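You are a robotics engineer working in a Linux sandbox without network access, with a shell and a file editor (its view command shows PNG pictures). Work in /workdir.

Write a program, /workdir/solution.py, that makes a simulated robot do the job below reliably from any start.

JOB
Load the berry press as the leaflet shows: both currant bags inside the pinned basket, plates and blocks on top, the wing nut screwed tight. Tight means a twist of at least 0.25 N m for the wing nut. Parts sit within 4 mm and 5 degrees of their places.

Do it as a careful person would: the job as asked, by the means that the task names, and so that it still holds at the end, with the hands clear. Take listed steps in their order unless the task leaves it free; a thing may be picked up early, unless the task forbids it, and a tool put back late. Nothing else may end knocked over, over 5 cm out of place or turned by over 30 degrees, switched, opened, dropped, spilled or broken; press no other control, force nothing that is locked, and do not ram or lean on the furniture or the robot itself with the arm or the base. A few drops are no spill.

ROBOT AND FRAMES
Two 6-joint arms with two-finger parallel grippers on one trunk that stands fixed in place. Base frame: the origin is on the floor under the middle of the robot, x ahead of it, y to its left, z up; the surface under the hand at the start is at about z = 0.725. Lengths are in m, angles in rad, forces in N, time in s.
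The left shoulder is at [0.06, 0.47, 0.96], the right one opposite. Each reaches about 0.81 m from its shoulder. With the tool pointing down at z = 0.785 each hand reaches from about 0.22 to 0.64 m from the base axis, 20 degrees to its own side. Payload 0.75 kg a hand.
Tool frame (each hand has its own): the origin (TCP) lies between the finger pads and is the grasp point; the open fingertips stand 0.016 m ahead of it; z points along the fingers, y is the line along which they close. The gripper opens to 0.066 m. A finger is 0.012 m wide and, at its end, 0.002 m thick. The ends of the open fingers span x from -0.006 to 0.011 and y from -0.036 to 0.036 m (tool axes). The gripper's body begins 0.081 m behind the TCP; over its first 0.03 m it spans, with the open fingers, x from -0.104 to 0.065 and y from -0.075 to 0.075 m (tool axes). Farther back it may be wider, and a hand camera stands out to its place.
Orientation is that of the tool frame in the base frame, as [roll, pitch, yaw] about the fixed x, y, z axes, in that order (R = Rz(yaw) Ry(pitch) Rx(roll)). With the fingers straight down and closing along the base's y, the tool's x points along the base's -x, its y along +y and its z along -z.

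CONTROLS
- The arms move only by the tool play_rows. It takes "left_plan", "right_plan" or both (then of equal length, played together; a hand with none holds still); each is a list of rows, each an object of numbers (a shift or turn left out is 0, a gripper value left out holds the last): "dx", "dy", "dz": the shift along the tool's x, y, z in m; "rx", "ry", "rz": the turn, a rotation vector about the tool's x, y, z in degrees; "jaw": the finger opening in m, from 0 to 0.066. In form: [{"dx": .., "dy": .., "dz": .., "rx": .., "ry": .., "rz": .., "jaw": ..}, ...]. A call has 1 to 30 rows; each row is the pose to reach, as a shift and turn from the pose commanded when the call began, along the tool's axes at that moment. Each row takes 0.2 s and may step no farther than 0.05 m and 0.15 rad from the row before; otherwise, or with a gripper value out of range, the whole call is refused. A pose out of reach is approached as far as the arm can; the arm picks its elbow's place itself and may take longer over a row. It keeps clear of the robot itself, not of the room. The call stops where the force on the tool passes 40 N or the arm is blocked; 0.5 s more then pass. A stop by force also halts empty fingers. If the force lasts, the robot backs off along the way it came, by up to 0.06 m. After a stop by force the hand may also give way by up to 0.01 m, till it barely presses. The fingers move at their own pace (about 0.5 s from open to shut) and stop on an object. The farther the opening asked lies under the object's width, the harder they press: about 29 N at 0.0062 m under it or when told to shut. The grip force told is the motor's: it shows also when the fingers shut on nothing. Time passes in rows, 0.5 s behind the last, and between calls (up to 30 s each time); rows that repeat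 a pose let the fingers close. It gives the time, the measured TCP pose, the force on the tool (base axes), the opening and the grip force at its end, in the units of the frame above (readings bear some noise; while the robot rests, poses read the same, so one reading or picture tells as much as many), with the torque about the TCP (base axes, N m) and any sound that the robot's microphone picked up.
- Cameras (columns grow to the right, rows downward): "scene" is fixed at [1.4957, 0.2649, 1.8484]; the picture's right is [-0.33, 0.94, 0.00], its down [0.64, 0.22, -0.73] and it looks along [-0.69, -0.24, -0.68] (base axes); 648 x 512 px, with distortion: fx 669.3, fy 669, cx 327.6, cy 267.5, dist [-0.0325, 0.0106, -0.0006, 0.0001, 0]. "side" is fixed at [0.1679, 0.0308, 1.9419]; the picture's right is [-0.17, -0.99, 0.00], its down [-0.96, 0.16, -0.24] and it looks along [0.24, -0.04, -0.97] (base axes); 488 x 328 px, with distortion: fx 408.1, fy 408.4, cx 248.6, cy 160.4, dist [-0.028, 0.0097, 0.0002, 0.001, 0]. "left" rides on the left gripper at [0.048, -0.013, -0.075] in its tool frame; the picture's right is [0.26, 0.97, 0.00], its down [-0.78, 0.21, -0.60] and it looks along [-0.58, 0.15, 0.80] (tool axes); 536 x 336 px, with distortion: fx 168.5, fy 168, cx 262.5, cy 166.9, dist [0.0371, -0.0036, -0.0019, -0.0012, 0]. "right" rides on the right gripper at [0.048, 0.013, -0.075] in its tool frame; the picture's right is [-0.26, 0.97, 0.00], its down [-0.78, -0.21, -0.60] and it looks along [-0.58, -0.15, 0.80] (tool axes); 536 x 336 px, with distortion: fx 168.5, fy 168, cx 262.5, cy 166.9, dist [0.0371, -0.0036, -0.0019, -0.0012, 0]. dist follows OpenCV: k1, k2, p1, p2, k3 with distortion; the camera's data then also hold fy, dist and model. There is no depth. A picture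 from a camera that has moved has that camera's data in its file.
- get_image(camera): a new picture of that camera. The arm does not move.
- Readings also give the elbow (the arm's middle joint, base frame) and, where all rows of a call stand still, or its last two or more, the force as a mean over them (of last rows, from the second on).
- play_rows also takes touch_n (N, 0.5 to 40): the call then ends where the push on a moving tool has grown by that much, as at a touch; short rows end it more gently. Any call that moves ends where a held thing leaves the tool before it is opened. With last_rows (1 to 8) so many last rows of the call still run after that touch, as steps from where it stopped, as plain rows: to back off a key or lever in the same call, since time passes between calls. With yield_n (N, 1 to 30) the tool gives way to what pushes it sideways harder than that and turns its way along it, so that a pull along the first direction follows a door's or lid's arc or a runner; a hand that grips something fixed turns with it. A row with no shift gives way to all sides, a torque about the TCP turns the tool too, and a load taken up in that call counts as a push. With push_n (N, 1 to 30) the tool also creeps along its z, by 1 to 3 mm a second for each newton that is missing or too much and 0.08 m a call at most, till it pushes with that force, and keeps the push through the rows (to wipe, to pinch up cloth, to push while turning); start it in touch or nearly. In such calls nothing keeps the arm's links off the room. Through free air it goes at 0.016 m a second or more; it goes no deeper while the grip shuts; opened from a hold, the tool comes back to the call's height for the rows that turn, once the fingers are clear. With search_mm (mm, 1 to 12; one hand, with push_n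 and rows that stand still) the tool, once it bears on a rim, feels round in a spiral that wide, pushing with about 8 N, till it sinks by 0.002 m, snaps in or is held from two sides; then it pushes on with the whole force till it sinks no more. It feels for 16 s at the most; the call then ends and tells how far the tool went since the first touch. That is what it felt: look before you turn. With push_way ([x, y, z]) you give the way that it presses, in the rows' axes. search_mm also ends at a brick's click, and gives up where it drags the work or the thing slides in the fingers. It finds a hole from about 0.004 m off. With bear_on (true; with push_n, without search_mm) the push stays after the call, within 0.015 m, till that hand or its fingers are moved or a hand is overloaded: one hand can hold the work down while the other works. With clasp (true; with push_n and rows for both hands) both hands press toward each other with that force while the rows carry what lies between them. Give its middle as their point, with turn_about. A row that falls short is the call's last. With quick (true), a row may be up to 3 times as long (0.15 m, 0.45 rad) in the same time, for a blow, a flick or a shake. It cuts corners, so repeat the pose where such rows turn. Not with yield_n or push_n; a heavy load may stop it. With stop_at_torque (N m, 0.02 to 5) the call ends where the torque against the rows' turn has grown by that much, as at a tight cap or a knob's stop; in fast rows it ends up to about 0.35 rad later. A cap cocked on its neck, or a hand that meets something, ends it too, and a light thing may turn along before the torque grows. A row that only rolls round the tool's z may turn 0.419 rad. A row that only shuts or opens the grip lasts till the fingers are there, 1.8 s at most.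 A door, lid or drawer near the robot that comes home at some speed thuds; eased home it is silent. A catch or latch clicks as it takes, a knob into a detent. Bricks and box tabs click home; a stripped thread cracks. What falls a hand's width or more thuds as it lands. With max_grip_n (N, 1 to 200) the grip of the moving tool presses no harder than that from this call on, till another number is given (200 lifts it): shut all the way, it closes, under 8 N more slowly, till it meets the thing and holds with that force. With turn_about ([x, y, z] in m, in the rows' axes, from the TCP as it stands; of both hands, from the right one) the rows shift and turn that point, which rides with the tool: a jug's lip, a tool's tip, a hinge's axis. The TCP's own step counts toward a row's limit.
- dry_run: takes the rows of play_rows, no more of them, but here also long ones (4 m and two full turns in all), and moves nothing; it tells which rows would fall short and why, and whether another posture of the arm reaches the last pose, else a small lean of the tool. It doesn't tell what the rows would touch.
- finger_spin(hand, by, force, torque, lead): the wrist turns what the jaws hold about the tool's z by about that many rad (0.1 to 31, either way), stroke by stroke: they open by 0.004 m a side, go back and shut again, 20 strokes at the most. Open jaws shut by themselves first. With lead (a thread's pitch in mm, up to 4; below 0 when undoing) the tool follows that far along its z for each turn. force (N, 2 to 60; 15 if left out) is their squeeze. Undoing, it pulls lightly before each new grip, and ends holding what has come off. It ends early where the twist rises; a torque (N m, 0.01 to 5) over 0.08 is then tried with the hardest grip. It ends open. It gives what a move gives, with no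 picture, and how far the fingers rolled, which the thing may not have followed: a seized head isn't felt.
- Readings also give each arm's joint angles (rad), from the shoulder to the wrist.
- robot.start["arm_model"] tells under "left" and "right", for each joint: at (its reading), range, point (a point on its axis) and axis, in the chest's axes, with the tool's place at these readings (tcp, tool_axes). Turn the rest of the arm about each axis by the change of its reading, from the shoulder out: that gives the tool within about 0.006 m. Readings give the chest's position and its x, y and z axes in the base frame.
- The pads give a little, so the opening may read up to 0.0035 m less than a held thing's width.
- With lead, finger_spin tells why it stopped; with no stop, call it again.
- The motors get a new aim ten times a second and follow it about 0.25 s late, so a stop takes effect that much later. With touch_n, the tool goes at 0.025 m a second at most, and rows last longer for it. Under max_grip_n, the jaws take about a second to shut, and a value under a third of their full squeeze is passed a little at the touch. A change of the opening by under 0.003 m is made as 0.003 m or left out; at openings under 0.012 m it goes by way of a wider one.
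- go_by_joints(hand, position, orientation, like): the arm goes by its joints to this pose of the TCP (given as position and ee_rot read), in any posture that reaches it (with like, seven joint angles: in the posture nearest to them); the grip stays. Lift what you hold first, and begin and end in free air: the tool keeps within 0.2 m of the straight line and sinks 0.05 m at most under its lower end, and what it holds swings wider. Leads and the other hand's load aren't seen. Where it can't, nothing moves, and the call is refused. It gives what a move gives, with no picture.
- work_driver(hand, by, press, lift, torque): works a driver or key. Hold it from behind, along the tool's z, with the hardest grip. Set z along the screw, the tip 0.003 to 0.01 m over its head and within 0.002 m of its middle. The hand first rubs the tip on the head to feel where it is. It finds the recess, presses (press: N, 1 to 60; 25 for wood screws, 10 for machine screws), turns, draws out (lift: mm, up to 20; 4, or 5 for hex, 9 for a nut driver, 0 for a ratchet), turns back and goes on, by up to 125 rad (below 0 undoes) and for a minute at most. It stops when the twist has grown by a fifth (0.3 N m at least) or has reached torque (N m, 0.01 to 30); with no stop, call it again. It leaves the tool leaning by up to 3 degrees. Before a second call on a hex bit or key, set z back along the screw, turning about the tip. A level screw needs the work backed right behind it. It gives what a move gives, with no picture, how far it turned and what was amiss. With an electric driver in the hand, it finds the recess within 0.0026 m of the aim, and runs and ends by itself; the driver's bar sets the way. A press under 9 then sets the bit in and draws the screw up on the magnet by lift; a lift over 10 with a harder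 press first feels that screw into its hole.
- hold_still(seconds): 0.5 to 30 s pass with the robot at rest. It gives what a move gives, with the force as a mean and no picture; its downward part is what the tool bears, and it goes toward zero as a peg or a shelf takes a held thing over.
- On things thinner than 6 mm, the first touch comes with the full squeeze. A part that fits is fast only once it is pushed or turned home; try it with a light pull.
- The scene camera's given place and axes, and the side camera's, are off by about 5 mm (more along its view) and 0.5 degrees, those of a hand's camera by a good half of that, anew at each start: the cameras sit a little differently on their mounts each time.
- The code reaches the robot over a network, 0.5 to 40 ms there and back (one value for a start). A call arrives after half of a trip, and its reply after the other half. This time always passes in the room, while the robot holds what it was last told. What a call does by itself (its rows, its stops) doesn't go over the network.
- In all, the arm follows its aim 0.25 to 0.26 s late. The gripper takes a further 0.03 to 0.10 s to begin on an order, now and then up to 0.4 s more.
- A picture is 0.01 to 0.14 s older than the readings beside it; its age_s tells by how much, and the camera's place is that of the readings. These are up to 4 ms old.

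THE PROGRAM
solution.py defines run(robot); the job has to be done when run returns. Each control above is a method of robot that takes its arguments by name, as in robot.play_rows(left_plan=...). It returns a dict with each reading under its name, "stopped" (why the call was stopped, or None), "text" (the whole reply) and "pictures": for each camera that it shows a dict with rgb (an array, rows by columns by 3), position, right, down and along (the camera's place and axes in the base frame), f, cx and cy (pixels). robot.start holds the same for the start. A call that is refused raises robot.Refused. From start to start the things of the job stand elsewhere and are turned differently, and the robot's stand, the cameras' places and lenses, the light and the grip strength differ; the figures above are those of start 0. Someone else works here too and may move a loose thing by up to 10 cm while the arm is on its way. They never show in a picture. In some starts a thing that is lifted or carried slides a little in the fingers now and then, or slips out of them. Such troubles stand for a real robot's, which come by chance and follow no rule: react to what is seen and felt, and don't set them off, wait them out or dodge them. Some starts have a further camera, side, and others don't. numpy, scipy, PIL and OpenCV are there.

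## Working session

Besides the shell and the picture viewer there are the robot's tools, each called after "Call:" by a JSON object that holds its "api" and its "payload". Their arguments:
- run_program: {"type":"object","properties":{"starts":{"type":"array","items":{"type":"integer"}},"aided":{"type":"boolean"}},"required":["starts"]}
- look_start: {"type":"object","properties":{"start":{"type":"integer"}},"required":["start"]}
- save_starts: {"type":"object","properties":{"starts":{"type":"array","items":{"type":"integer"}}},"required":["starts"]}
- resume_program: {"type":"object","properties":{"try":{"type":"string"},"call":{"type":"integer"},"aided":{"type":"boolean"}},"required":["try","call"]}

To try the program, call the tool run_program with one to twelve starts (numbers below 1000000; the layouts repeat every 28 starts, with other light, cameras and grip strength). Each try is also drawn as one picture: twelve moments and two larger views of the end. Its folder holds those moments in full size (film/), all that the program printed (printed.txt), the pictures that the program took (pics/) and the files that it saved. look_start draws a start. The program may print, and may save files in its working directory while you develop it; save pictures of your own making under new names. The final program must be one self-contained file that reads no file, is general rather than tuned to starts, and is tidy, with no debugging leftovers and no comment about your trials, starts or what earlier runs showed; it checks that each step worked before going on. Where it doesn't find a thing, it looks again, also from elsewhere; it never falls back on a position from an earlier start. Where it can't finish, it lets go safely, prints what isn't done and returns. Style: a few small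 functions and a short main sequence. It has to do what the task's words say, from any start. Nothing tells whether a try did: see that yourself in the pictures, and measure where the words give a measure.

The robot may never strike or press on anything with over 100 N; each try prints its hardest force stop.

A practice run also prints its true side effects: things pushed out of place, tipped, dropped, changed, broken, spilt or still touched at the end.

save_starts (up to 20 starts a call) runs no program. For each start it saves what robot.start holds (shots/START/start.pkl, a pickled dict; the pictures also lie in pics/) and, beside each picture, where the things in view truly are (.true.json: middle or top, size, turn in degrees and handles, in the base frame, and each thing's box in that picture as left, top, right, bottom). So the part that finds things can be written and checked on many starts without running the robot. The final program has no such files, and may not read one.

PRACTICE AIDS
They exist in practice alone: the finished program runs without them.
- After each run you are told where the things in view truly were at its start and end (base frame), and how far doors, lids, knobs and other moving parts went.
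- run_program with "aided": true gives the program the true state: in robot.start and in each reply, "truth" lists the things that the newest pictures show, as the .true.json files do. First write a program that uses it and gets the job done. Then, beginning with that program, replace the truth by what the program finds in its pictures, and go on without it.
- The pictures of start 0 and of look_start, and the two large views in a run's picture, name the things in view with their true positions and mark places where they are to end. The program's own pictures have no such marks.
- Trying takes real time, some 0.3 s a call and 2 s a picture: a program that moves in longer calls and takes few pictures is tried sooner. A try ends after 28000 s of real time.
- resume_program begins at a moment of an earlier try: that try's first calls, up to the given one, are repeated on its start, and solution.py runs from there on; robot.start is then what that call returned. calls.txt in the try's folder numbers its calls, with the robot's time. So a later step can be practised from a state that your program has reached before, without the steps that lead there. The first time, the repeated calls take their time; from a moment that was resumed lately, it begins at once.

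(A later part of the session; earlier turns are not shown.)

```bash
cd /workdir; cat src/d_*.py src/e_*.py
```

```text
# ---------------------------------------------------------------- where things are

COUNTS = dict(press=1, leaflet=1, black=1, green=1, bag=2, holder=1, plate=2, block=2, nut=1, pin=2)
WOBBLE = spread(1.5, .4)
ON_TABLE = spread((20, 20, .3), (.2, .2, 15))
GOOD_FIT = dict(press=.42, leaflet=.35, black=.4, green=.4, bag=.45, holder=.5, plate=.45, block=.5, nut=.45, pin=.4)
# Changes of pose that leave a thing looking much the same.
STAVES = [turn(z=k * 15.2 * DEG) for k in range(-2, 3)]
LOOKALIKES = dict(press=[turn(z=k * 12 * DEG) for k in range(-2, 3)], black=STAVES, green=STAVES,
                  pin=[np.eye(4), shift(z=.102) @ turn(x=np.pi)])


def resting(kind):
    """How a thing rests on the table, with its middle over the origin."""
    mesh = SHAPES[kind]
    T = turn(x=90 * DEG * (kind == "pin")) @ pose(-mesh.middle)
    return shift(z=-min(apply(T, mesh.cloud)[:, 2].min(), T[2, 3])) @ T


LAST_SEEN = 2  # The weight of a hint at where a thing got lost.
Hint = namedtuple("Hint", "weight kind spot")
Find = namedtuple("Find", "score gain kind T whole")


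class Thing:
    def __init__(self, kind, slot):
        self.kind, self.mesh, self.slot = kind, SHAPES[kind], slot
        self.T = None
        self.fit, self.clear, self.corrections, self.mishaps = None, False, 0, []
        self.loose = kind != "leaflet"

    @property
    def middle(self):
        return apply(self.T, self.mesh.middle[None])[0]

    def slop(self, view):
        """The covariance of what flaws of the model and of the picture do to one fit."""
        way = self.middle - view.T[:3, 3]
        L = lever(self.T[:3, 3], self.middle)
        shifts = (way @ way) * (np.outer(way, way) * (.002 / self.mesh.bulk) ** 2 + np.eye(3) * .001 ** 2)
        doubt = block_diag(shifts, np.eye(3) * (.4 * DEG + norm(way) * .002 / self.mesh.bulk) ** 2)
        return L @ doubt @ L.T * dict(bag=6, leaflet=400).get(self.kind, 1)


class World:
    """The poses of all things and the errors of the arms' readings, in one Kalman filter."""

    def __init__(self, robot, arms):
        self.robot, self.arms = robot, arms
        kinds = [kind for kind, count in COUNTS.items() for _ in range(count)]
        self.things = [Thing(kind, slice(24 + 6 * k, 30 + 6 * k)) for k, kind in enumerate(kinds)]
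        self.P = np.eye(24 + 6 * len(kinds))
        self.hints, self.placed, self.extent, self.tight = [], {}, None, False
        for k, arm in enumerate(arms):
            arm.slot, arm.seen = slice(12 * k, 12 * k + 12), arm.read
            # The joints' offsets nearly cancel at the tool, in the middle of its workspace.
            S = arm.sway(shift(.5, .2 * arm.side, TABLE + .1) @ DOWN)[:3, :6] / (3 * MM)
            self.P[arm.slot, arm.slot] = block_diag(inv(np.eye(6) / (3 * DEG) ** 2 + S.T @ S), np.diag(WOBBLE ** 2))

    def known(self, *kinds):
        return [t for t in self.things if t.T is not None and (not kinds or t.kind in kinds)]

    @property
    def press(self):
        if self.things[0].T is None:
            raise Trouble("the press is not where it was")
        return self.things[0]

    def missing(self):
        return [t for t in self.things if t.T is None]

    def loosen(self, node, T, scatter, frame=None):
        """Adds doubt about a pose: scatter holds in the axes and about the origin of frame."""
        frame = pose(T[:3, 3]) if frame is None else frame
        L = lever(T[:3, 3], frame[:3, 3]) @ np.kron(np.eye(2), frame[:3, :3]) * scatter
        self.P[node.slot, node.slot] += L @ L.T

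    def put(self, thing, T, scatter, frame=None):
        thing.T = T
        self.P[thing.slot] = self.P[:, thing.slot] = 0
        self.loosen(thing, T, scatter, frame)

    def unseat(self, thing):
        thing.loose, self.placed = True, {key: t for key, t in self.placed.items() if t is not thing}

    def lose(self, thing, spot):
        thing.T = None
        self.unseat(thing)
        self.hints.append(Hint(LAST_SEEN, thing.kind, spot))

    def doubt(self, arm):
        """The covariance of the tool's pose."""
        S = arm.sway(arm.read)
        return S @ self.P[arm.slot, arm.slot] @ S.T

    def bodies(self, arm, things):
        return [(t.mesh, t.T) for t in things] + finger_bodies(arm.true, arm.width)

    def predict(self, arm):
        """Takes the arm's way since its last picture into account."""
        way = gap(arm.read, arm.seen)
        far = min(norm(way[:3]) / .25 + norm(way[3:]) / 1.5, 1.5)
        kept, wobble, A = .96 * np.exp(-far), slice(arm.slot.start + 6, arm.slot.stop), np.eye(len(self.P))
        arm.errors[6:] *= kept
        A[wobble] *= kept
        if arm.load:
            A[arm.load.slot, arm.load.slot] = np.kron(np.eye(2), rot(way[3:]))
        self.P = A @ self.P @ A.T
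        self.P[wobble, wobble] += np.diag(WOBBLE ** 2) * (1 - kept ** 2)
        if arm.load:
            arm.load.T = arm.true @ arm.in_hand
        for thing in self.known():
            self.loosen(thing, thing.T, spread((.3, .3, .03), (.03, .03, .3)))
        arm.seen = arm.read
        return far

    def correct(self, arm, view, things, step):
        arm.errors += step[arm.slot]
        view.T = arm.true @ arm.mount
        if arm.load:
            arm.load.T = arm.true @ arm.in_hand
        for thing in things:
            thing.T = nudge(thing.T, step[thing.slot])
        if arm.load:
            arm.in_hand = inv(arm.true) @ arm.load.T

    def update(self, arm, view, coarse=False, slid=False):
        """Lays the known things' edges on the picture, and notes how well each one fits."""
        things, prior = self.known(), inv(self.P)
        view.T = arm.true @ arm.mount
        total, S = np.zeros(len(prior)), arm.sway(arm.read)
        if coarse:
            render, doubt = Render(view, self.bodies(arm, things)), self.doubt(arm)
            fixed = [k for k, t in enumerate(things) if t is not arm.load]
            step = render.search(fixed, np.sqrt(np.diag(doubt)) + spread(1.5, .2), arm.true[:3, 3], 700)
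            total[arm.slot] = -self.P[arm.slot, arm.slot] @ S.T @ np.linalg.solve(doubt, step)
            if slid:
                step = render.search([things.index(arm.load)], spread(2.5, 4), arm.true[:3, 3])
                total[arm.load.slot] = lever(arm.load.T[:3, 3], arm.true[:3, 3]) @ step
            self.correct(arm, view, things, total)
        for reach, blurs in ROUNDS:
            render = Render(view, self.bodies(arm, things))
            edges = {t: render.edges(k) for k, t in enumerate(things)}
            edges = {t: e.scan(reach) for t, e in edges.items() if len(e.uv) >= LEAST_EDGES}
            for blur in blurs:
                H, b, shares = prior.copy(), -prior @ total, {}
                for thing, edge in edges.items():
                    A = np.zeros((6, len(b)))
                    A[:, thing.slot] = np.eye(6)
                    if thing is not arm.load:
                        A[:, arm.slot] = -lever(thing.T[:3, 3], arm.read[:3, 3]) @ S
                    part, pull, shares[thing] = edge.pull(thing.T, blur)
                    K = A.T @ inv(np.eye(6) + part @ thing.slop(view)) * (slid or thing is not arm.load)
                    H += K @ part @ A
                    b += K @ pull
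                step = np.linalg.solve(H, b)
                total += step
                self.correct(arm, view, things, step)
        self.P = inv(H)
        for k, thing in enumerate(things):
            thing.fit = shares[thing] * render.likeness(k) ** .5 if thing in shares else None
            thing.clear = thing in shares and render.shown(k) > .7 and near(view, thing.middle)

    def look(self, arm, anew=()):
        """Takes a picture, brings everything up to date with it, and looks anew for what does not fit."""
        view, far, load = arm.picture(), self.predict(arm), arm.load
        small = load is not None and load.kind == "pin"
        slid = load is not None and (arm.imprint is None or shifted(view, *arm.imprint, slack=small))
        if slid:
            self.loosen(load, load.T, spread((1.5, .6, 1.5), (1.2, 3.5, 1.5)) / (1 + small), arm.true @ pose(PAD))
        self.update(arm, view, far > .25 or slid, slid)
        if slid:
            render = Render(view, self.bodies(arm, [load]))
            mask = render.material[render.face] == MATERIALS.index("brass") if small else render.body[render.face] == 0
            arm.imprint = view.relief(), cv2.dilate(mask.astype("f4"), np.ones((5, 5))) * render.free
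        doubtful = {t: (t.T, t.middle) for t in self.known()
                    if t.loose and t is not arm.load and (t in anew or t.clear and t.fit < .85 * GOOD_FIT[t.kind])}
        for thing in doubtful:
            thing.T = None
        self.discover(arm, view, [(thing.kind, [T]) for thing, (T, _) in doubtful.items()])
        for thing, (T, spot) in doubtful.items():
            if thing.T is None and (thing.fit or 0) > .7 * GOOD_FIT[thing.kind] and not self.taken(spot):
                thing.T = T
            elif thing.T is None:
                self.lose(thing, spot)
        return view

    def taken(self, spot):
        """Whether a known thing is at this spot or covers it."""
        ways = [apply(t.T, t.mesh.cloud) - spot for t in self.known() if t.kind != "leaflet"]
        return (any(norm((spot - t.middle)[:2]) < .02 for t in self.known())
                or any(((norm(way[:, :2], axis=1) < .003) & (way[:, 2] > .01)).sum() for way in ways))

    def identify(self, arm, view, kind, guesses):
        """The best fit of a thing of this kind, starting from some guesses of its pose."""
        mesh, others = SHAPES[kind], self.bodies(arm, self.known())
        lean = np.sqrt(np.diag(self.doubt(arm))[3:5].max()) / DEG

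        def attempt(start):
            part = view.window(apply(start, mesh.middle[None])[0], mesh.radius)
            scatter = np.maximum(settled(kind, start)[1] / 2, spread((0, 0, 1 + 2 * lean), (lean, lean, 12)))
            T, score = fit(part, mesh, start, scatter, others)
            render = Render(part, [(mesh, T)] + others)
            whole = render.shown(0) > (.15 if kind == "leaflet" else .7)
            return Find(score, render.gain(0), kind, T, whole)

        best = max(map(attempt, guesses), key=attrgetter("score"), default=Find(0, 0, kind, None, False))
        if best.score > .15 and kind in LOOKALIKES:
            best = max((attempt(best.T @ change) for change in LOOKALIKES[kind]), key=attrgetter("score"))
        return best

    def unexplained(self, arm, view):
        """The tint, against the table's, of what no known thing covers; and what the fingers leave free."""
        render = Render(view, self.bodies(arm, self.known()))
        mask = render.free & (cv2.dilate((render.face > 0).astype("u1"), np.ones((3, 3))) == 0)
        return (view.tint - tint((1, 1, 1))) * mask[..., None], render.free

    def spout_heading(self, arm, view):
        """The press's heading by its spout, a narrow red streak outside the rim. None if the view hides it."""
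        render = Render(view, self.bodies(arm, [t for t in self.known() if t is not self.press]))
        r, a = np.meshgrid(np.array([108, 111, 114]) * MM, np.arange(0, 360, 2) * DEG)
        uv = view.project(self.press.T[:3, 3] + np.stack([r * np.sin(a), -r * np.cos(a), 0 * a + 36 * MM], -1))
        red = pick(view.tint[..., 1] * (render.free & (render.face == 0)), uv).mean((1, 2))
        peak = red - np.maximum(np.roll(red, 4), np.roll(red, -4)).clip(0)
        return a[peak.argmax(), 0] if peak.max() > .25 else None

    def candidates(self, arm, view, kind):
        """Groups of poses at which the view may show a thing of this kind that is not known yet."""
        if kind == "leaflet":
            bodies = self.bodies(arm, self.known())
            behind = [flat(p.T[0, 3] + .2, p.T[1, 3], 0) for p in self.known("press")]
            return [[nudge(T, Render(view, [(SHAPES[kind], T)] + bodies).search(
                [0], spread((40, 60, 0), (0, 0, 7)), T[:3, 3], 1000))] for T in behind if near(view, T[:3, 3])]
        contrast, free = self.unexplained(arm, view)
        return ([matches(view, contrast, kind, spot) for spot in spots(view, contrast, free, kind)]
                + [propped(view, t.T) for t in self.known("holder") if kind == "pin" and near(view, t.middle)])

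    def discover(self, arm, view, leads=()):
        """Searches a view for things whose place is not known. What explains most of a spot gets it."""
        kinds = [kind for kind in COUNTS if any(t.kind == kind for t in self.missing())]
        leads = [*leads] + [(kind, guesses) for kind in kinds for guesses in self.candidates(arm, view, kind)]
        finds = [self.identify(arm, view, *lead) for lead in leads]
        claimed, count = [], len(self.known())
        for find in sorted(finds, key=lambda find: -find.gain * find.score):
            wanted = [t for t in self.missing() if t.kind == find.kind]
            if find.score < .6 * GOOD_FIT[find.kind] or not wanted:
                continue
            spot = apply(find.T, SHAPES[find.kind].middle[None])[0]
            if self.taken(spot) or any(norm(spot - other) < .03 for other in claimed):
                continue
            claimed.append(spot)
            if find.whole and find.score > GOOD_FIT[find.kind]:
                self.put(wanted[0], *settled(find.kind, find.T))
            else:
                self.hints.append(Hint(find.score / GOOD_FIT[find.kind], find.kind, spot))
        if len(self.known()) > count:
            self.update(arm, view)


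def shifted(view, relief, mask, slack):
    """Whether the edges of an earlier picture fit better away from where they were, by more than slack pixels."""
    now = np.pad(view.relief(), 12)
    match = cv2.matchTemplate(now, relief * mask, cv2.TM_CCORR) / np.sqrt(cv2.matchTemplate(now ** 2, mask, cv2.TM_CCORR) + .01)
    return match[12 - slack:13 + slack, 12 - slack:13 + slack].max() < .88 * match.max()


def near(view, point):
    """Whether the view looks down on a point steeply enough to tell what lies there."""
    way = point - view.T[:3, 3]
    return norm(way[:2]) < -way[2]


def spots(view, contrast, free, kind):
    """Places, with table round them, whose colour suggests a thing of this kind."""
    mesh, cell = SHAPES[kind], .005
    grid = table_grid(cell, apply(resting(kind), mesh.middle[None])[0, 2])
    colour, plain = np.array(COLOURS[MATERIALS[mesh.material[0]]]), (contrast ** 2).sum(2)
    miss = [((contrast + tint((1, 1, 1)) - painted(colour, np.array(up))) ** 2).sum(2) for up in (0, 1)]
    alike = (np.minimum(*miss) < np.minimum(plain, .1)).astype("f4")
    blur = .45 * mesh.bulk / cell
    blobs = cv2.GaussianBlur(pick(alike, view.project(grid))[..., 0], (0, 0), blur)
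    peaks = (blobs == cv2.dilate(blobs, np.ones((2 * int(2 * blur) + 1,) * 2))) & (blobs > .15)
    a, found = np.arange(0, 360, 15) * DEG, []
    for spot in grid[peaks][np.argsort(-blobs[peaks])]:
        ring = view.project(spot + min(mesh.radius + .01, .12) * np.c_[np.cos(a), np.sin(a), 0 * a])
        shown = lookup(free, ring)
        if near(view, spot) and shown.mean() > .4 and (lookup(plain, ring)[shown] < .1).mean() > (.5 * (kind != "press")):
            found.append(spot)
    return found[:4]


def matches(view, contrast, kind, spot):
    """The three poses of a thing near a spot whose colours best explain the picture."""
    mesh, rest, found = SHAPES[kind], resting(kind), []
    part = view.window(spot, mesh.radius)
    left, top = (view.K - part.K)[:2, 2].round().astype(int)
    seen = contrast[top:, left:][:part.valid.shape[0], :part.valid.shape[1]]
    slack = int(min(seen.shape[:2]) * .2) + 1
    seen = cv2.copyMakeBorder(seen, *[slack] * 4, cv2.BORDER_CONSTANT, value=0)
    for yaw in np.arange(0, dict(press=15, block=180, holder=180, nut=180).get(kind, 360), 15) * DEG:
        T = flat(*spot[:2], yaw) @ rest
        middle = apply(T, mesh.middle[None])[0]
        render = Render(part, [(mesh, T)])
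        drawn = (render.colour - render.colour[0])[render.face]
        _, best, _, where = cv2.minMaxLoc(2 * cv2.matchTemplate(seen, drawn, cv2.TM_CCORR) - (drawn ** 2).sum())
        ray = part.T[:3, :3] @ inv(part.K) @ np.r_[part.project(middle[None])[0] + where - slack, 1]
        found.append((best, pose(part.T[:3, 3] + ray * (middle[2] - part.T[2, 3]) / ray[2] - middle) @ T))
    return [T for best, T in sorted(found, key=lambda match: -match[0])[:3] if best > 0]


def propped(view, holder):
    """Poses of a pin that leans on the holder's edge and has its head where the picture is yellowest."""
    poses = np.array([holder @ turn(z=side * 90 * DEG) @ shift(along * MM, out * MM) @ turn(x=25 * DEG)
                      for side, (out, width) in enumerate(((47, 45), (67, 25)) * 2) for along in range(-width, width + 1, 4)])
    yellow = pick(view.tint, view.project(apply(poses, SHAPES["pin"].middle[None])))[:, 0] @ [0, -1, 1]
    return [poses[k] for k in np.argsort(-yellow)[:3] if yellow[k] > .3]


def settled(kind, T):
    """The pose of rest on the table that is nearest to T, and the doubt about it. A propped pin stays as it is."""
    if kind == "pin" and T[2, 2] > .5:
        return T, spread((20, 20, 2), 15)
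    rest, middle = resting(kind), apply(T, SHAPES[kind].middle[None])[0]
    R = T[:3, :3] @ rest[:3, :3].T
    return flat(*middle[:2], np.arctan2(R[1, 0] - R[0, 1], R[0, 0] + R[1, 1])) @ rest, ON_TABLE


# ---------------------------------------------------------------- arms

def eased(rows):
    """Shares of a way that takes about that many rows at full pace, and begins and ends gently."""
    t = np.linspace(0, 1, int(1.5 * rows) + 3)[1:]
    return np.sin(t * np.pi / 2) ** 2


def straight(start, end, pace=0.03):
    step = gap(end, start)
    return [nudge(start, step * t) for t in eased(max(norm(step[:3]) / pace, norm(step[3:]) / 0.1))]


def wiggle(T, reach):
    """Poses that spiral out from T, sideways and in heading, and back again."""
    t = np.linspace(0, 1, 28)[1:]
    size, a = reach * np.minimum(1, 4 * np.minimum(t, 1 - t)), 6 * np.pi * t
    return [nudge(T, step) for step in np.c_[np.cos(a), np.sin(a), 0 * a, 0 * a, 0 * a, .6 * np.sin(a * 2 / 3)]
            * size[:, None] * spread(1, 1)] if reach else []


class Arm:
    """One arm: kinematics, and moves that make up for the friction in its joints."""

    LOWEST = np.array([-2.0, -0.3, 0.33, -2.2, 0.25, -2.95])
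    HIGHEST = np.array([2.0, 2.2, 2.5, 2.2, 2.1, 2.95])
    LAG = np.array([[-.13, .25, -.8, -.2, -.2, -.2], [.13, 2.65, .05, .2, .2, .2]]) * DEG
    LAG_RANGE = np.array([.15, .6, .6, .2, .3, .2]) * DEG

    def __init__(self, robot, name):
        model = robot.start["arm_model"][name]
        shoulder, elbow, wrist = np.array(model["point"])[[1, 3, 5]]
        self.robot, self.name = robot, name
        self.side = np.sign(shoulder[1])
        self.shoulder = shoulder + robot.start["chest position"]
        self.upper, self.fore, self.hand = norm([elbow - shoulder, wrist - elbow, model["tcp"] - wrist], axis=1)
        self.lag = self.LAG.copy()
        self.jaw = OPEN
        self.errors = np.zeros(12)  # Offsets of the six joints, and a nudge of the tool for all else.
        self.greys, self.mounts, self.mount = [], [], None
        self.load = self.in_hand = self.imprint = None
        self.note(robot.start)
        self.sent = self.read

    @property
    def true(self):
        """Where the tool really is, as far as the pictures tell."""
        return self.reached(self.joints(self.read))

    def picture(self):
        """Takes a picture. The first few also serve to find out how the camera sits on the hand."""
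        view = View(self.robot.get_image(camera=self.name)["pictures"][self.name], self.greys)
        self.greys.append(view.grey)
        if len(self.mounts) < 7:
            self.mounts.append(camera_mount(copy(view), self.read, self.width))
            self.mount = nudge(self.mounts[0], np.median([gap(m, self.mounts[0]) for m in self.mounts], 0))
        return view

    def joints(self, T):
        """Azimuth, lift, elbow bend, forearm roll, wrist pitch and spin for tool poses."""
        a, b = self.upper, self.fore
        wrist = T[..., :3, 3] - self.hand * T[..., :3, 2] - self.shoulder
        far = norm(wrist, axis=-1)
        azimuth = np.arctan2(wrist[..., 1], wrist[..., 0])
        bend = np.arccos(((far ** 2 - a * a - b * b) / (2 * a * b)).clip(-1, 1))
        lift = np.arcsin(wrist[..., 2] / far) + np.arctan2(b * np.sin(bend), a + b * np.cos(bend))
        forearm = Rotation.from_euler("ZY", np.stack([azimuth, bend - lift], -1)).inv().as_matrix()
        G = forearm @ T[..., :3, :3] @ rot((0, -np.pi / 2, 0))
        return np.stack([azimuth, lift, bend, np.arctan2(G[..., 1, 0], -G[..., 2, 0]),
                         np.arccos(G[..., 0, 0].clip(-1, 1)), np.arctan2(G[..., 0, 1], G[..., 0, 2])], -1)

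    def tool(self, q):
        azimuth = rot((0, 0, q[0]))
        forearm = azimuth @ rot((0, q[2] - q[1], 0))
        R = forearm @ Rotation.from_euler("XYX", q[3:]).as_matrix() @ rot((0, np.pi / 2, 0))
        elbow = self.shoulder + self.upper * azimuth @ [np.cos(q[1]), 0, np.sin(q[1])]
        return pose(elbow + self.fore * forearm[:, 0] + self.hand * R[:, 2], R)

    def reached(self, readings):
        return nudge(self.tool(readings + self.errors[:6]), self.errors[6:])

    def readings(self, T):
        """What the joints read with the tool at these true poses, or as near to them as it reaches."""
        q = self.joints(self.within_reach(nudge(T, -self.errors[6:]))) - self.errors[:6]
        q[..., 4] = np.minimum(q[..., 4], self.HIGHEST[4] + .03)
        return q

    def sway(self, T):
        """How each of the errors nudges the tool at a pose."""
        q = self.joints(T)
        return np.c_[np.transpose([gap(self.tool(q + 1e-5 * e), self.tool(q)) / 1e-5 for e in np.eye(6)]), np.eye(6)]

    def within_reach(self, T):
        """Draws poses in toward the shoulder where the elbow would be nearly straight."""
        wrist = T[..., :3, 3] - self.hand * T[..., :3, 2] - self.shoulder
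        longest = (self.upper + self.fore) * np.cos(self.LOWEST[2] / 2)
        share = np.sqrt(longest ** 2 - wrist[..., 2:] ** 2) / norm(wrist[..., :2], axis=-1, keepdims=True)
        T = T.copy()
        T[..., :2, 3] -= wrist[..., :2] * (1 - share).clip(0)
        return T

    def forearm(self, T):
        """Points along the underside of the forearm for tool poses."""
        azimuth, lift, bend = np.moveaxis(self.joints(T)[..., None, :3], -1, 0)
        way = np.stack([np.cos(bend - lift) * np.cos(azimuth), np.cos(bend - lift) * np.sin(azimuth), np.sin(lift - bend)], -1)
        return apply(T, np.array([[0, 0, -self.hand]])) - way * np.linspace(.04, .2, 7)[:, None] - [0, 0, .04]

    def margin(self, T):
        """How far (rad) the joints stay from their limits with the tool at these true poses."""
        q = self.joints(T) - self.errors[:6]
        return np.minimum(q - self.LOWEST, self.HIGHEST - q).min(-1)

    def note(self, reply):
        rotation = Rotation.from_euler("xyz", reply[self.name + "_ee_rot"]).as_matrix()
        self.read = pose(reply[self.name + "_position"], rotation)
        self.width = reply[self.name + "_width"]
        self.reply = reply

    def jump(self, T):
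        """Goes to a pose by the joints, which also makes the commanded pose known."""
        angles = Rotation.from_matrix(T[:3, :3]).as_euler("xyz")
        self.sent = T
        self.note(self.robot.go_by_joints(hand=self.name, position=T[:3, 3].tolist(), orientation=angles.tolist()))

    def give_up(self, reason):
        self.jump(self.read)
        raise Trouble(f"the {self.name} arm was stopped: {reason}")

    def play(self, aims, **guard):
        """Commands these poses one after the other, in rows short enough for the robot."""
        poses = [self.sent]
        for aim in aims:
            last, step = poses[-1], gap(aim, poses[-1])
            count = int(max(norm(step[:3]) / 0.048, norm(step[3:]) / 0.145)) + 1
            poses += [nudge(last, step * (k + 1) / count) for k in range(count)]
        for first in range(1, len(poses), 30):
            steps = [gap(inv(self.sent) @ T, np.eye(4)) / spread(1000, 1) for T in poses[first:first + 30]]
            rows = [dict(zip(("dx", "dy", "dz", "rx", "ry", "rz"), step.tolist()), jaw=self.jaw) for step in steps]
            self.note(self.robot.play_rows(**{self.name + "_plan": rows}, **guard))
            self.sent = poses[first + len(rows) - 1]
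            if self.reply["stopped"] or norm(gap(self.sent, self.read)[:3]) > .08:
                self.give_up(self.reply["stopped"] or "it fell short")
            if self.load and self.width < EMPTY:
                self.give_up("the fingers are empty")

    def follow(self, path, free=True, **guard):
        """Leads the tool through poses. Each joint is commanded ahead by its lag for the way that it moves.

        The shoulder's lag grows with the reach. In free air, what is left of the error corrects the lags.
        """
        at, aim, way, aims = self.joints(self.read), self.joints(self.sent), np.full(6, -1), []
        for q, T in zip(self.readings(np.array(path)), path):
            moves, lag = np.abs(q - at) > 0.05 * DEG, self.lag.copy()
            lag[:, 1] *= .4 + 1.2 * norm((T[:3, 3] - self.shoulder)[:2])
            way = np.where(moves, q > at, way)
            aim = np.where(moves, q + lag[way, range(6)], aim)
            at = np.where(moves, q, at)
            aims.append(self.tool(aim))
        self.play(aims + aims[-1:], **guard)
        if free and norm(gap(self.tool(at), self.read)[:2]) > .02:
            self.give_up("it strayed")
        if free:
            moved = np.flatnonzero(way >= 0)
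            self.lag[way[moved], moved] += 0.3 * (at - self.joints(self.read))[moved]
            self.lag = self.lag.clip(self.LAG - self.LAG_RANGE, self.LAG + self.LAG_RANGE)

    def line(self, goal, pace=0.02, free=True):
        self.follow(straight(self.true, goal, pace), free)

    def grip(self, opening):
        """Moves the fingers, once the hand no longer bears down on anything."""
        for _ in range(8):
            if self.reply[self.name + "_wrist_force"][2] > 11:
                self.play([shift(z=MM) @ self.sent])
        self.jaw = float(np.clip(opening, 0, OPEN))
        self.play([self.sent] * 3)
```

```bash
cd /workdir; cat src/f_*.py src/g_*.py
```

```text
# ---------------------------------------------------------------- ways through the room

# Boxes round the hand in the tool frame: hand camera, rail, camera bracket, wrist.
HAND = Mesh.cover(MM * np.concatenate([box(28, 71, -30, 30, -92, -55), box(-41, 41, -79, 79, -116, -65),
                                       box(-119, -30, -27, 27, -142, -85), box(-45, 45, -41, 41, -240, -110)]), .012)
FINGER_SKIN = Mesh.cover(FINGERS[1].quads, .005)


def hand_points(opening):
    finger = FINGER_SKIN + [0, opening / 2, 0]
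    return np.concatenate([HAND, finger, finger * [1, -1, 1]])


class Terrain:
    """The height of what stands on and round the table, seen from above."""

    CELL, CORNER = .0015, np.array([0, -.75])

    def __init__(self, world, without=()):
        self.heights, self.widened = np.full((700, 1000), TABLE - .003, "f4"), {}
        self.heights[:int(.18 / self.CELL)] = .835  # The robot's platform.
        self.heights[:, int(1.42 / self.CELL):] = 2  # The wall on the left.
        for thing in world.known():
            if thing not in without:
                points = apply(thing.T, thing.mesh.skin)
                np.maximum.at(self.heights, self.cells(points), points[:, 2].astype("f4"))

    def cells(self, points):
        index = ((points[..., :2] - self.CORNER) / self.CELL).astype(int)
        return index[..., 0].clip(0, 699), index[..., 1].clip(0, 999)

    def room(self, points, margin):
        """How far sets of points stay above everything within a margin round them."""
        if margin not in self.widened:
            disk = cv2.getStructuringElement(cv2.MORPH_ELLIPSE, (2 * round(margin / self.CELL) + 1,) * 2)
            self.widened[margin] = cv2.dilate(self.heights, disk)
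        return (points[..., 2] - self.widened[margin][self.cells(points)]).min(-1)


def route(world, arm, goal):
    """Tool poses that lead to the goal over all things. A load is kept low, so that it cannot fall far."""
    start, terrain = arm.true, Terrain(world, [arm.load])
    points = [hand_points(arm.jaw), hand_points(arm.width)] + ([apply(arm.in_hand, arm.load.mesh.cloud)] if arm.load else [])
    a, b = arm.readings(np.array([start, goal]))
    across = np.array([arm.reached(q) for q in np.linspace(a, b, 2 + int(pacing(arm, [start, goal])[-1] * 1.5))])
    apart = cdist(across[:, :2, 3], across[:, :2, 3]) + cdist(*[pacing(arm, across)[:, None]] * 2) * .008
    if arm.load:
        across[:, 2, 3] = np.minimum(across[:, 2, 3], start[2, 3])
    for _ in range(3):
        room = np.minimum(terrain.room(apply(across, np.concatenate(points)), .025) - .028,
                          terrain.room(arm.forearm(across), .04))
        need = np.minimum(-room, TABLE + .36 - across[:, 2, 3])
        across[:, 2, 3] += (need - (8 if arm.load else 1.5) * apart ** 2).max(1).clip(0)
        across = np.array([arm.reached(q) for q in arm.readings(across)])
    rows = pacing(arm, across)
    path = [arm.reached(q) for q in interp1d(rows / rows[-1], arm.readings(across), axis=0)(eased(rows[-1]))]
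    return straight(start, level(start, across[0])) + path + straight(level(goal, across[-1]), goal)


def level(T, other):
    """A pose, raised to the height of another."""
    return shift(z=other[2, 3] - T[2, 3]) @ T


def pacing(arm, poses):
    """How many rows at full pace it takes to get from the first of some tool poses to each one."""
    poses = np.array(poses)
    turns, shifts = np.diff(arm.readings(poses), axis=0), np.diff(poses[:, :3, 3], axis=0)
    return np.r_[0, np.cumsum(np.maximum(abs(turns).max(1) / .11, norm(shifts, axis=1) / .035) + .001)]


def travel(world, arm, goal):
    for other in world.arms:
        if other is not arm and norm((other.true - home(other))[:3, 3]) > .05:
            other.follow(route(world, other, home(other)))
    arm.follow(route(world, arm, goal))


def home(arm):
    return shift(.28, .44 * arm.side, TABLE + .3) @ DOWN


def strain(arm, tools):
    """A cost for the arm's posture at tool poses; infinite out of reach."""
    margin = arm.margin(tools)
    return np.where(margin > .03, (1 - margin / .3).clip(0) ** 2, np.inf)


def view_of(world, point, distance, arms=None, yaw=0.0):
    """Takes the best placed arm to where its camera looks down on a point, turned by about yaw, and looks."""
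    angles = DEG * np.array(list(product(range(-90, 91, 30), range(-40, 21, 10), range(-30, 31, 15))))
    tools = np.tile(np.eye(4), (len(angles), 1, 1))
    tools[:, :3, :3] = Rotation.from_euler("ZYX", angles + [yaw, 0, 0]).as_matrix()
    tools = pose(point) @ tools @ DOWN @ shift(x=-.01, z=-distance)
    costs = (angles ** 2 * [.3, 3, 3]).sum(1) + (.03 - Terrain(world).room(apply(tools, hand_points(OPEN)), .025)).clip(0) * 1e3
    arms = arms or world.arms
    costs = np.array([costs + strain(arm, tools) for arm in arms])
    which, k = np.unravel_index(costs.argmin(), costs.shape)
    if costs[which, k] > 10:
        return view_of(world, point, distance + .04, arms, yaw) if distance < .35 else None
    arms[which].jaw = OPEN
    travel(world, arms[which], tools[k])
    return arms[which]


# ---------------------------------------------------------------- places on the press

FLOOR, THREAD = TABLE + 33.6 * MM, TABLE + 168.4 * MM
# The parts in the leaflet's order, with their sides of the press. Side 1 is the spout's.
SIDES = dict(bag=(0, 1), black=(0,), green=(1,), pin=(0, 1), plate=(0, 1), block=(0, 1), nut=(0,))
TURNS = dict(pin=range(0, 360, 20), block=(0, 180), nut=range(0, 360, 20))
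BAG_PLAY = np.array([1.5 * MM, 1.5 * MM, 1.5 * DEG])  # How far a bag may be off before its half has to follow it.
Seat = namedtuple("Seat", "kind side degrees")


def seats(kind, sides):
    return [Seat(kind, side, degrees) for side in sides for degrees in TURNS.get(kind, (0,))]


def place(world, kind, side):
    """Where a part belongs."""
    x, z = dict(pin=(77, 91.3), plate=(0, 106), block=(21, 133.6), nut=(0, 168.4)).get(kind, (0, 33.6))
    press = world.press.T
    return flat(*press[:2, 3], heading(press) + side * np.pi) @ shift(x * MM, 0, z * MM)


def seat_pose(world, seat, height=0):
    """Where to bring a part, while it is that high (mm): as near to its place as the parts that are in allow."""
    kind, side, degrees = seat
    T, sign = place(world, kind, side), 1 - 2 * side

    def point(name, x=0, y=0, z=0):
        return apply(world.placed[name].T, MM * np.array([[x, y, z]]))[0]

    if kind == "bag":
        T = T @ shift(y=.7 * MM)  # Room for a finger between the bags.
    elif kind in ("black", "green") and height > 20:
        x, y, _ = apply(inv(T), point(("bag", side), z=66)[None])[0]
        off = np.array([x, y, heading(inv(T) @ world.placed["bag", side].T)])
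        T = T @ flat(*off - off.clip(-BAG_PLAY, BAG_PLAY), 0)
    elif kind == "pin":
        T[:2, 3] = (point(("black", 0), 77 * sign, z=84) + 2 * point(("green", 1), -77 * sign, z=98))[:2] / 3
    elif kind == "plate":
        T[:2, 3] = (T[:2, 3] + point((("black", 0), ("green", 1))[side], z=90)[:2]) / 2
    elif kind == "block":
        a, b = point(("plate", 0), 21 * sign, 29, 27.6), point(("plate", 1), -21 * sign, 29, 27.6)
        x, _, z = apply(inv(T), (a + b)[None] / 2)[0]
        T = flat(*(T @ shift(x / 2))[:2, 3], np.arctan2(b[0] - a[0], a[1] - b[1]), T[2, 3] + z)
    return T @ turn(z=degrees * DEG)


def misfit(world, kind, side):
    """How far a part is from its place, with 1 for as much as may pass."""
    thing, goal = world.placed[kind, side], place(world, kind, side)
    marks = thing.mesh.middle[None] if kind in ("pin", "nut") else thing.mesh.crown
    miss = min((apply(thing.T, marks) - apply(goal @ turn(z=angle), marks) for angle in (0, np.pi)), key=norm) / MM
    return max(norm(miss.mean(0)) / (3.5 + 1.5 * (kind == "pin")), norm(miss, axis=1).max() / (5.5 + (kind == "bag")))


# ---------------------------------------------------------------- grasps

# tool is a pose in the thing's frame. Rough grasps serve only to shift a thing on the table.
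Grasp = namedtuple("Grasp", "tool width cost rough")
Option = namedtuple("Option", "cost arm grasp where spare")
Move = namedtuple("Move", "cost thing arm grasp spare where seat")
NO_MOVE, RELAY_COST = Move(np.inf, *[None] * 6), 1.5


def grasps(width, contacts, leans=range(-45, 46, 5), skews=(0,), rough=False):
    """Contacts are x, y, z (mm), the turn of the closing line from the thing's y (degrees), and a cost."""
    return [Grasp(pose(np.array(point) * MM) @ turn(z=(yaw + flip) * DEG) @ DOWN @ turn(y=lean * DEG)
                  @ turn(x=skew * DEG) @ pose(-PAD), width * MM, cost + (skew / 12) ** 2, rough or skew != 0)
            for *point, yaw, cost in contacts for flip in (0, 180) for lean in leans for skew in skews]


def on_arc(radius, height, angles, cost):
    return [(-radius * np.sin(a * DEG), radius * np.cos(a * DEG), height, a, (a / cost) ** 2) for a in angles]


SKEWED = dict(leans=range(-40, 41, 20), skews=(-24, -16, -8, 8, 16, 24))
HALF_GRASPS = grasps(8, on_arc(61, 86, np.arange(-3, 4) * 15.2, 35))
GRASPS = dict(
    bag=grasps(43, [(x, 31 - x * x / 220, 58, -x / 4, (x / 20) ** 2) for x in range(-24, 25, 6)])
    + grasps(43, [(0, 31, 52, 0, 0)], **SKEWED),
    black=HALF_GRASPS,
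    green=HALF_GRASPS,
    plate=grasps(14, [(x, 29, 22, 0, (x / 30) ** 2) for x in range(-30, 31, 6)])
    + grasps(18, [(0, 29, 32.5, 90, 1)], rough=True) + grasps(14, [(0, 29, 25, 0, 0)], **SKEWED),
    block=grasps(22, [(0, y, 17, 90, (y / 30) ** 2) for y in range(-30, 31, 6)])
    + grasps(22, [(0, 0, 17, 90, 0)], **SKEWED),
    nut=grasps(31, [(0, 0, 25, a, (a / 60) ** 2) for a in (-30, -15, 0, 15, 30)])
    + grasps(31, [(0, 0, 27, 0, 0)], **SKEWED),
    pin=grasps(16, [(0, 0, 52, 90, 0)], [0, -15, -30, -45, -49, -53, -57, -61, -65])
    + grasps(16, [(0, 0, 51, 90, 0)], [*range(-130, -49, 10), *range(50, 131, 10)], range(-18, 19, 6), True)
    + grasps(6, [(0, 0, z, 90, 1) for z in (22, 32)], [*range(-120, -59, 15), *range(60, 121, 15)], rough=True))
# A long part should not stick out of the camera's picture.
GRASPS["block"] = [g._replace(cost=g.cost + (max(inv(g.tool)[0, 3] - .012, 0) / .012) ** 2) for g in GRASPS["block"]]
SPARE, TIGHT_SPARE = 16 * MM, 5 * MM


def present_grasp(arm):
    return Grasp(inv(arm.in_hand), arm.width, 0, False)


def posture_cost(arm, tools):
    return strain(arm, tools) + .5 * (np.arccos(-tools[..., 2, 2].clip(-1, 1)) / (40 * DEG)) ** 2


def crowding(terrain, arm, tools, opening):
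    """A cost for how near the arm comes to things on its way down to tool poses."""
    points = apply(tools, hand_points(opening))
    return np.select([terrain.room(arm.forearm(tools), .035) < 0]
                     + [terrain.room(points, margin * MM) < least * MM for margin, least in ((1.5, 0), (3, 1), (4.5, 2), (7.5, 3))],
                     [np.inf, np.inf, 1.5, .6, .2], 0)


def distrust(thing, tools):
    """A cost for grasps that are like those which went wrong with this thing."""
    return sum(np.exp(-((tools - tool) ** 2 * [4, 4, 4, 4000]).sum((1, 2))) for tool in thing.mishaps)


def options(world, thing, poses, taking, usable=None, arms=None):
    """The ways to take a thing from these poses, or to seat it at them; the cheapest first."""
    terrain, found = Terrain(world, [thing]), []
    usable = [g for g in usable or GRASPS[thing.kind] if taking or not g.rough]
    for width, group in groupby(usable, attrgetter("width")):
        group = list(group)
        holds = np.array([g.tool for g in group])
        for T, arm, spare in product(poses, arms or world.arms, (SPARE, SPARE / 2) if taking else (TIGHT_SPARE,)):
            tools = T @ holds
            costs = posture_cost(arm, tools) + strain(arm, shift(z=.04) @ tools) + .8 * (spare == SPARE / 2)
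            costs += distrust(thing, holds) / 2
            within = np.flatnonzero(costs < np.inf)
            costs[within] += crowding(terrain, arm, tools[within], width + spare)
            found += [Option(cost + g.cost / 2, arm, g, T, spare) for cost, g in zip(costs, group) if cost < np.inf]
    return sorted(found, key=attrgetter("cost"))


def free_spots(world, thing, keep_out):
    """Poses of rest on the table with room all round."""
    others = np.concatenate([keep_out] + [apply(t.T, t.mesh.cloud)[:, :2] for t in world.known() if t is not thing])
    tree, rest, grid = cKDTree(others), resting(thing.kind), table_grid(.03)[..., :2].reshape(-1, 2)
    poses = np.array([flat(*spot, yaw * DEG) @ rest for spot in grid[tree.query(grid)[0] > .03] for yaw in range(0, 360, 20)])
    points = apply(poses, thing.mesh.cloud[::len(thing.mesh.cloud) // 80])[..., :2]
    low, high = world.extent
    inside = ((points > low) & (points < high)).all((1, 2))
    return poses[inside][tree.query(points[inside], distance_upper_bound=.02)[0].min(1) > .02]


def stopover(world, thing, picks, places=(), keep_out=np.empty((0, 2))):
    """The best move to a free spot of the table from which one of the places can be served."""
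    legs = [varied(ends, resting(thing.kind)) for ends in ((picks, places) if places else (picks,))]
    spots, terrain = free_spots(world, thing, keep_out), Terrain(world, [thing])
    if not all(legs) or not len(spots):
        return NO_MOVE
    costs = [np.array([o.cost + posture_cost(o.arm, spots @ o.grasp.tool) for o in ends]) for ends in legs]
    ways = 3 * norm(spots[:, :2, 3] - thing.T[:2, 3], axis=1)

    def best(ends, costs, spot):
        likely = [ends[k]._replace(cost=costs[k]) for k in np.argsort(costs)[:4]]
        return min((o._replace(cost=o.cost + crowding(terrain, o.arm, spot @ o.grasp.tool, o.grasp.width + SPARE))
                    for o in likely), key=attrgetter("cost"))

    move, least = NO_MOVE, ways + sum(c.min(0) for c in costs)
    for k in np.argsort(least)[:300]:
        if least[k] < move.cost:
            first, *_ = ends = [best(ends, c[:, k], spots[k]) for ends, c in zip(legs, costs)]
            cost = ways[k] + sum(o.cost for o in ends)
            if cost < move.cost:
                move = Move(cost, thing, first.arm, first.grasp, first.spare, spots[k], None)
    return move


def varied(found, rest):
    """Of each arm the best options, unlike in their slant, that keep the hand over the table for a thing at rest."""
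    clear = [o for o in found if apply(rest @ o.grasp.tool, HAND)[:, 2].min() > 0]
    best = {(o.arm, *np.round(o.grasp.tool[:3, 1:3] * 5).ravel()): o for o in clear[::-1]}.values()
    ranked = sorted(best, key=attrgetter("cost"))
    return [o for arm in {o.arm for o in ranked} for o in [o for o in ranked if o.arm is arm][:30]]


def plan(world, thing, seats):
    """The best next move of a thing toward one of the seats."""
    poses = [seat_pose(world, seat) for seat in seats]
    picks, places = options(world, thing, [thing.T], True), options(world, thing, poses, False)
    if not picks or not places:
        return NO_MOVE
    taking, seat_of = {(o.arm, id(o.grasp)): o for o in picks[::-1]}, dict(zip(map(id, poses), seats))
    moves = [NO_MOVE] + [Move(pick.cost + o.cost, thing, o.arm, o.grasp, pick.spare, o.where, seat_of[id(o.where)])
                         for o in places if (pick := taking.get((o.arm, id(o.grasp))))]
    if min(move.cost for move in moves) > picks[0].cost + places[0].cost + RELAY_COST:
        move = stopover(world, thing, picks, places)
        moves.append(move._replace(cost=move.cost + RELAY_COST))
    return min(moves, key=attrgetter("cost"))
```

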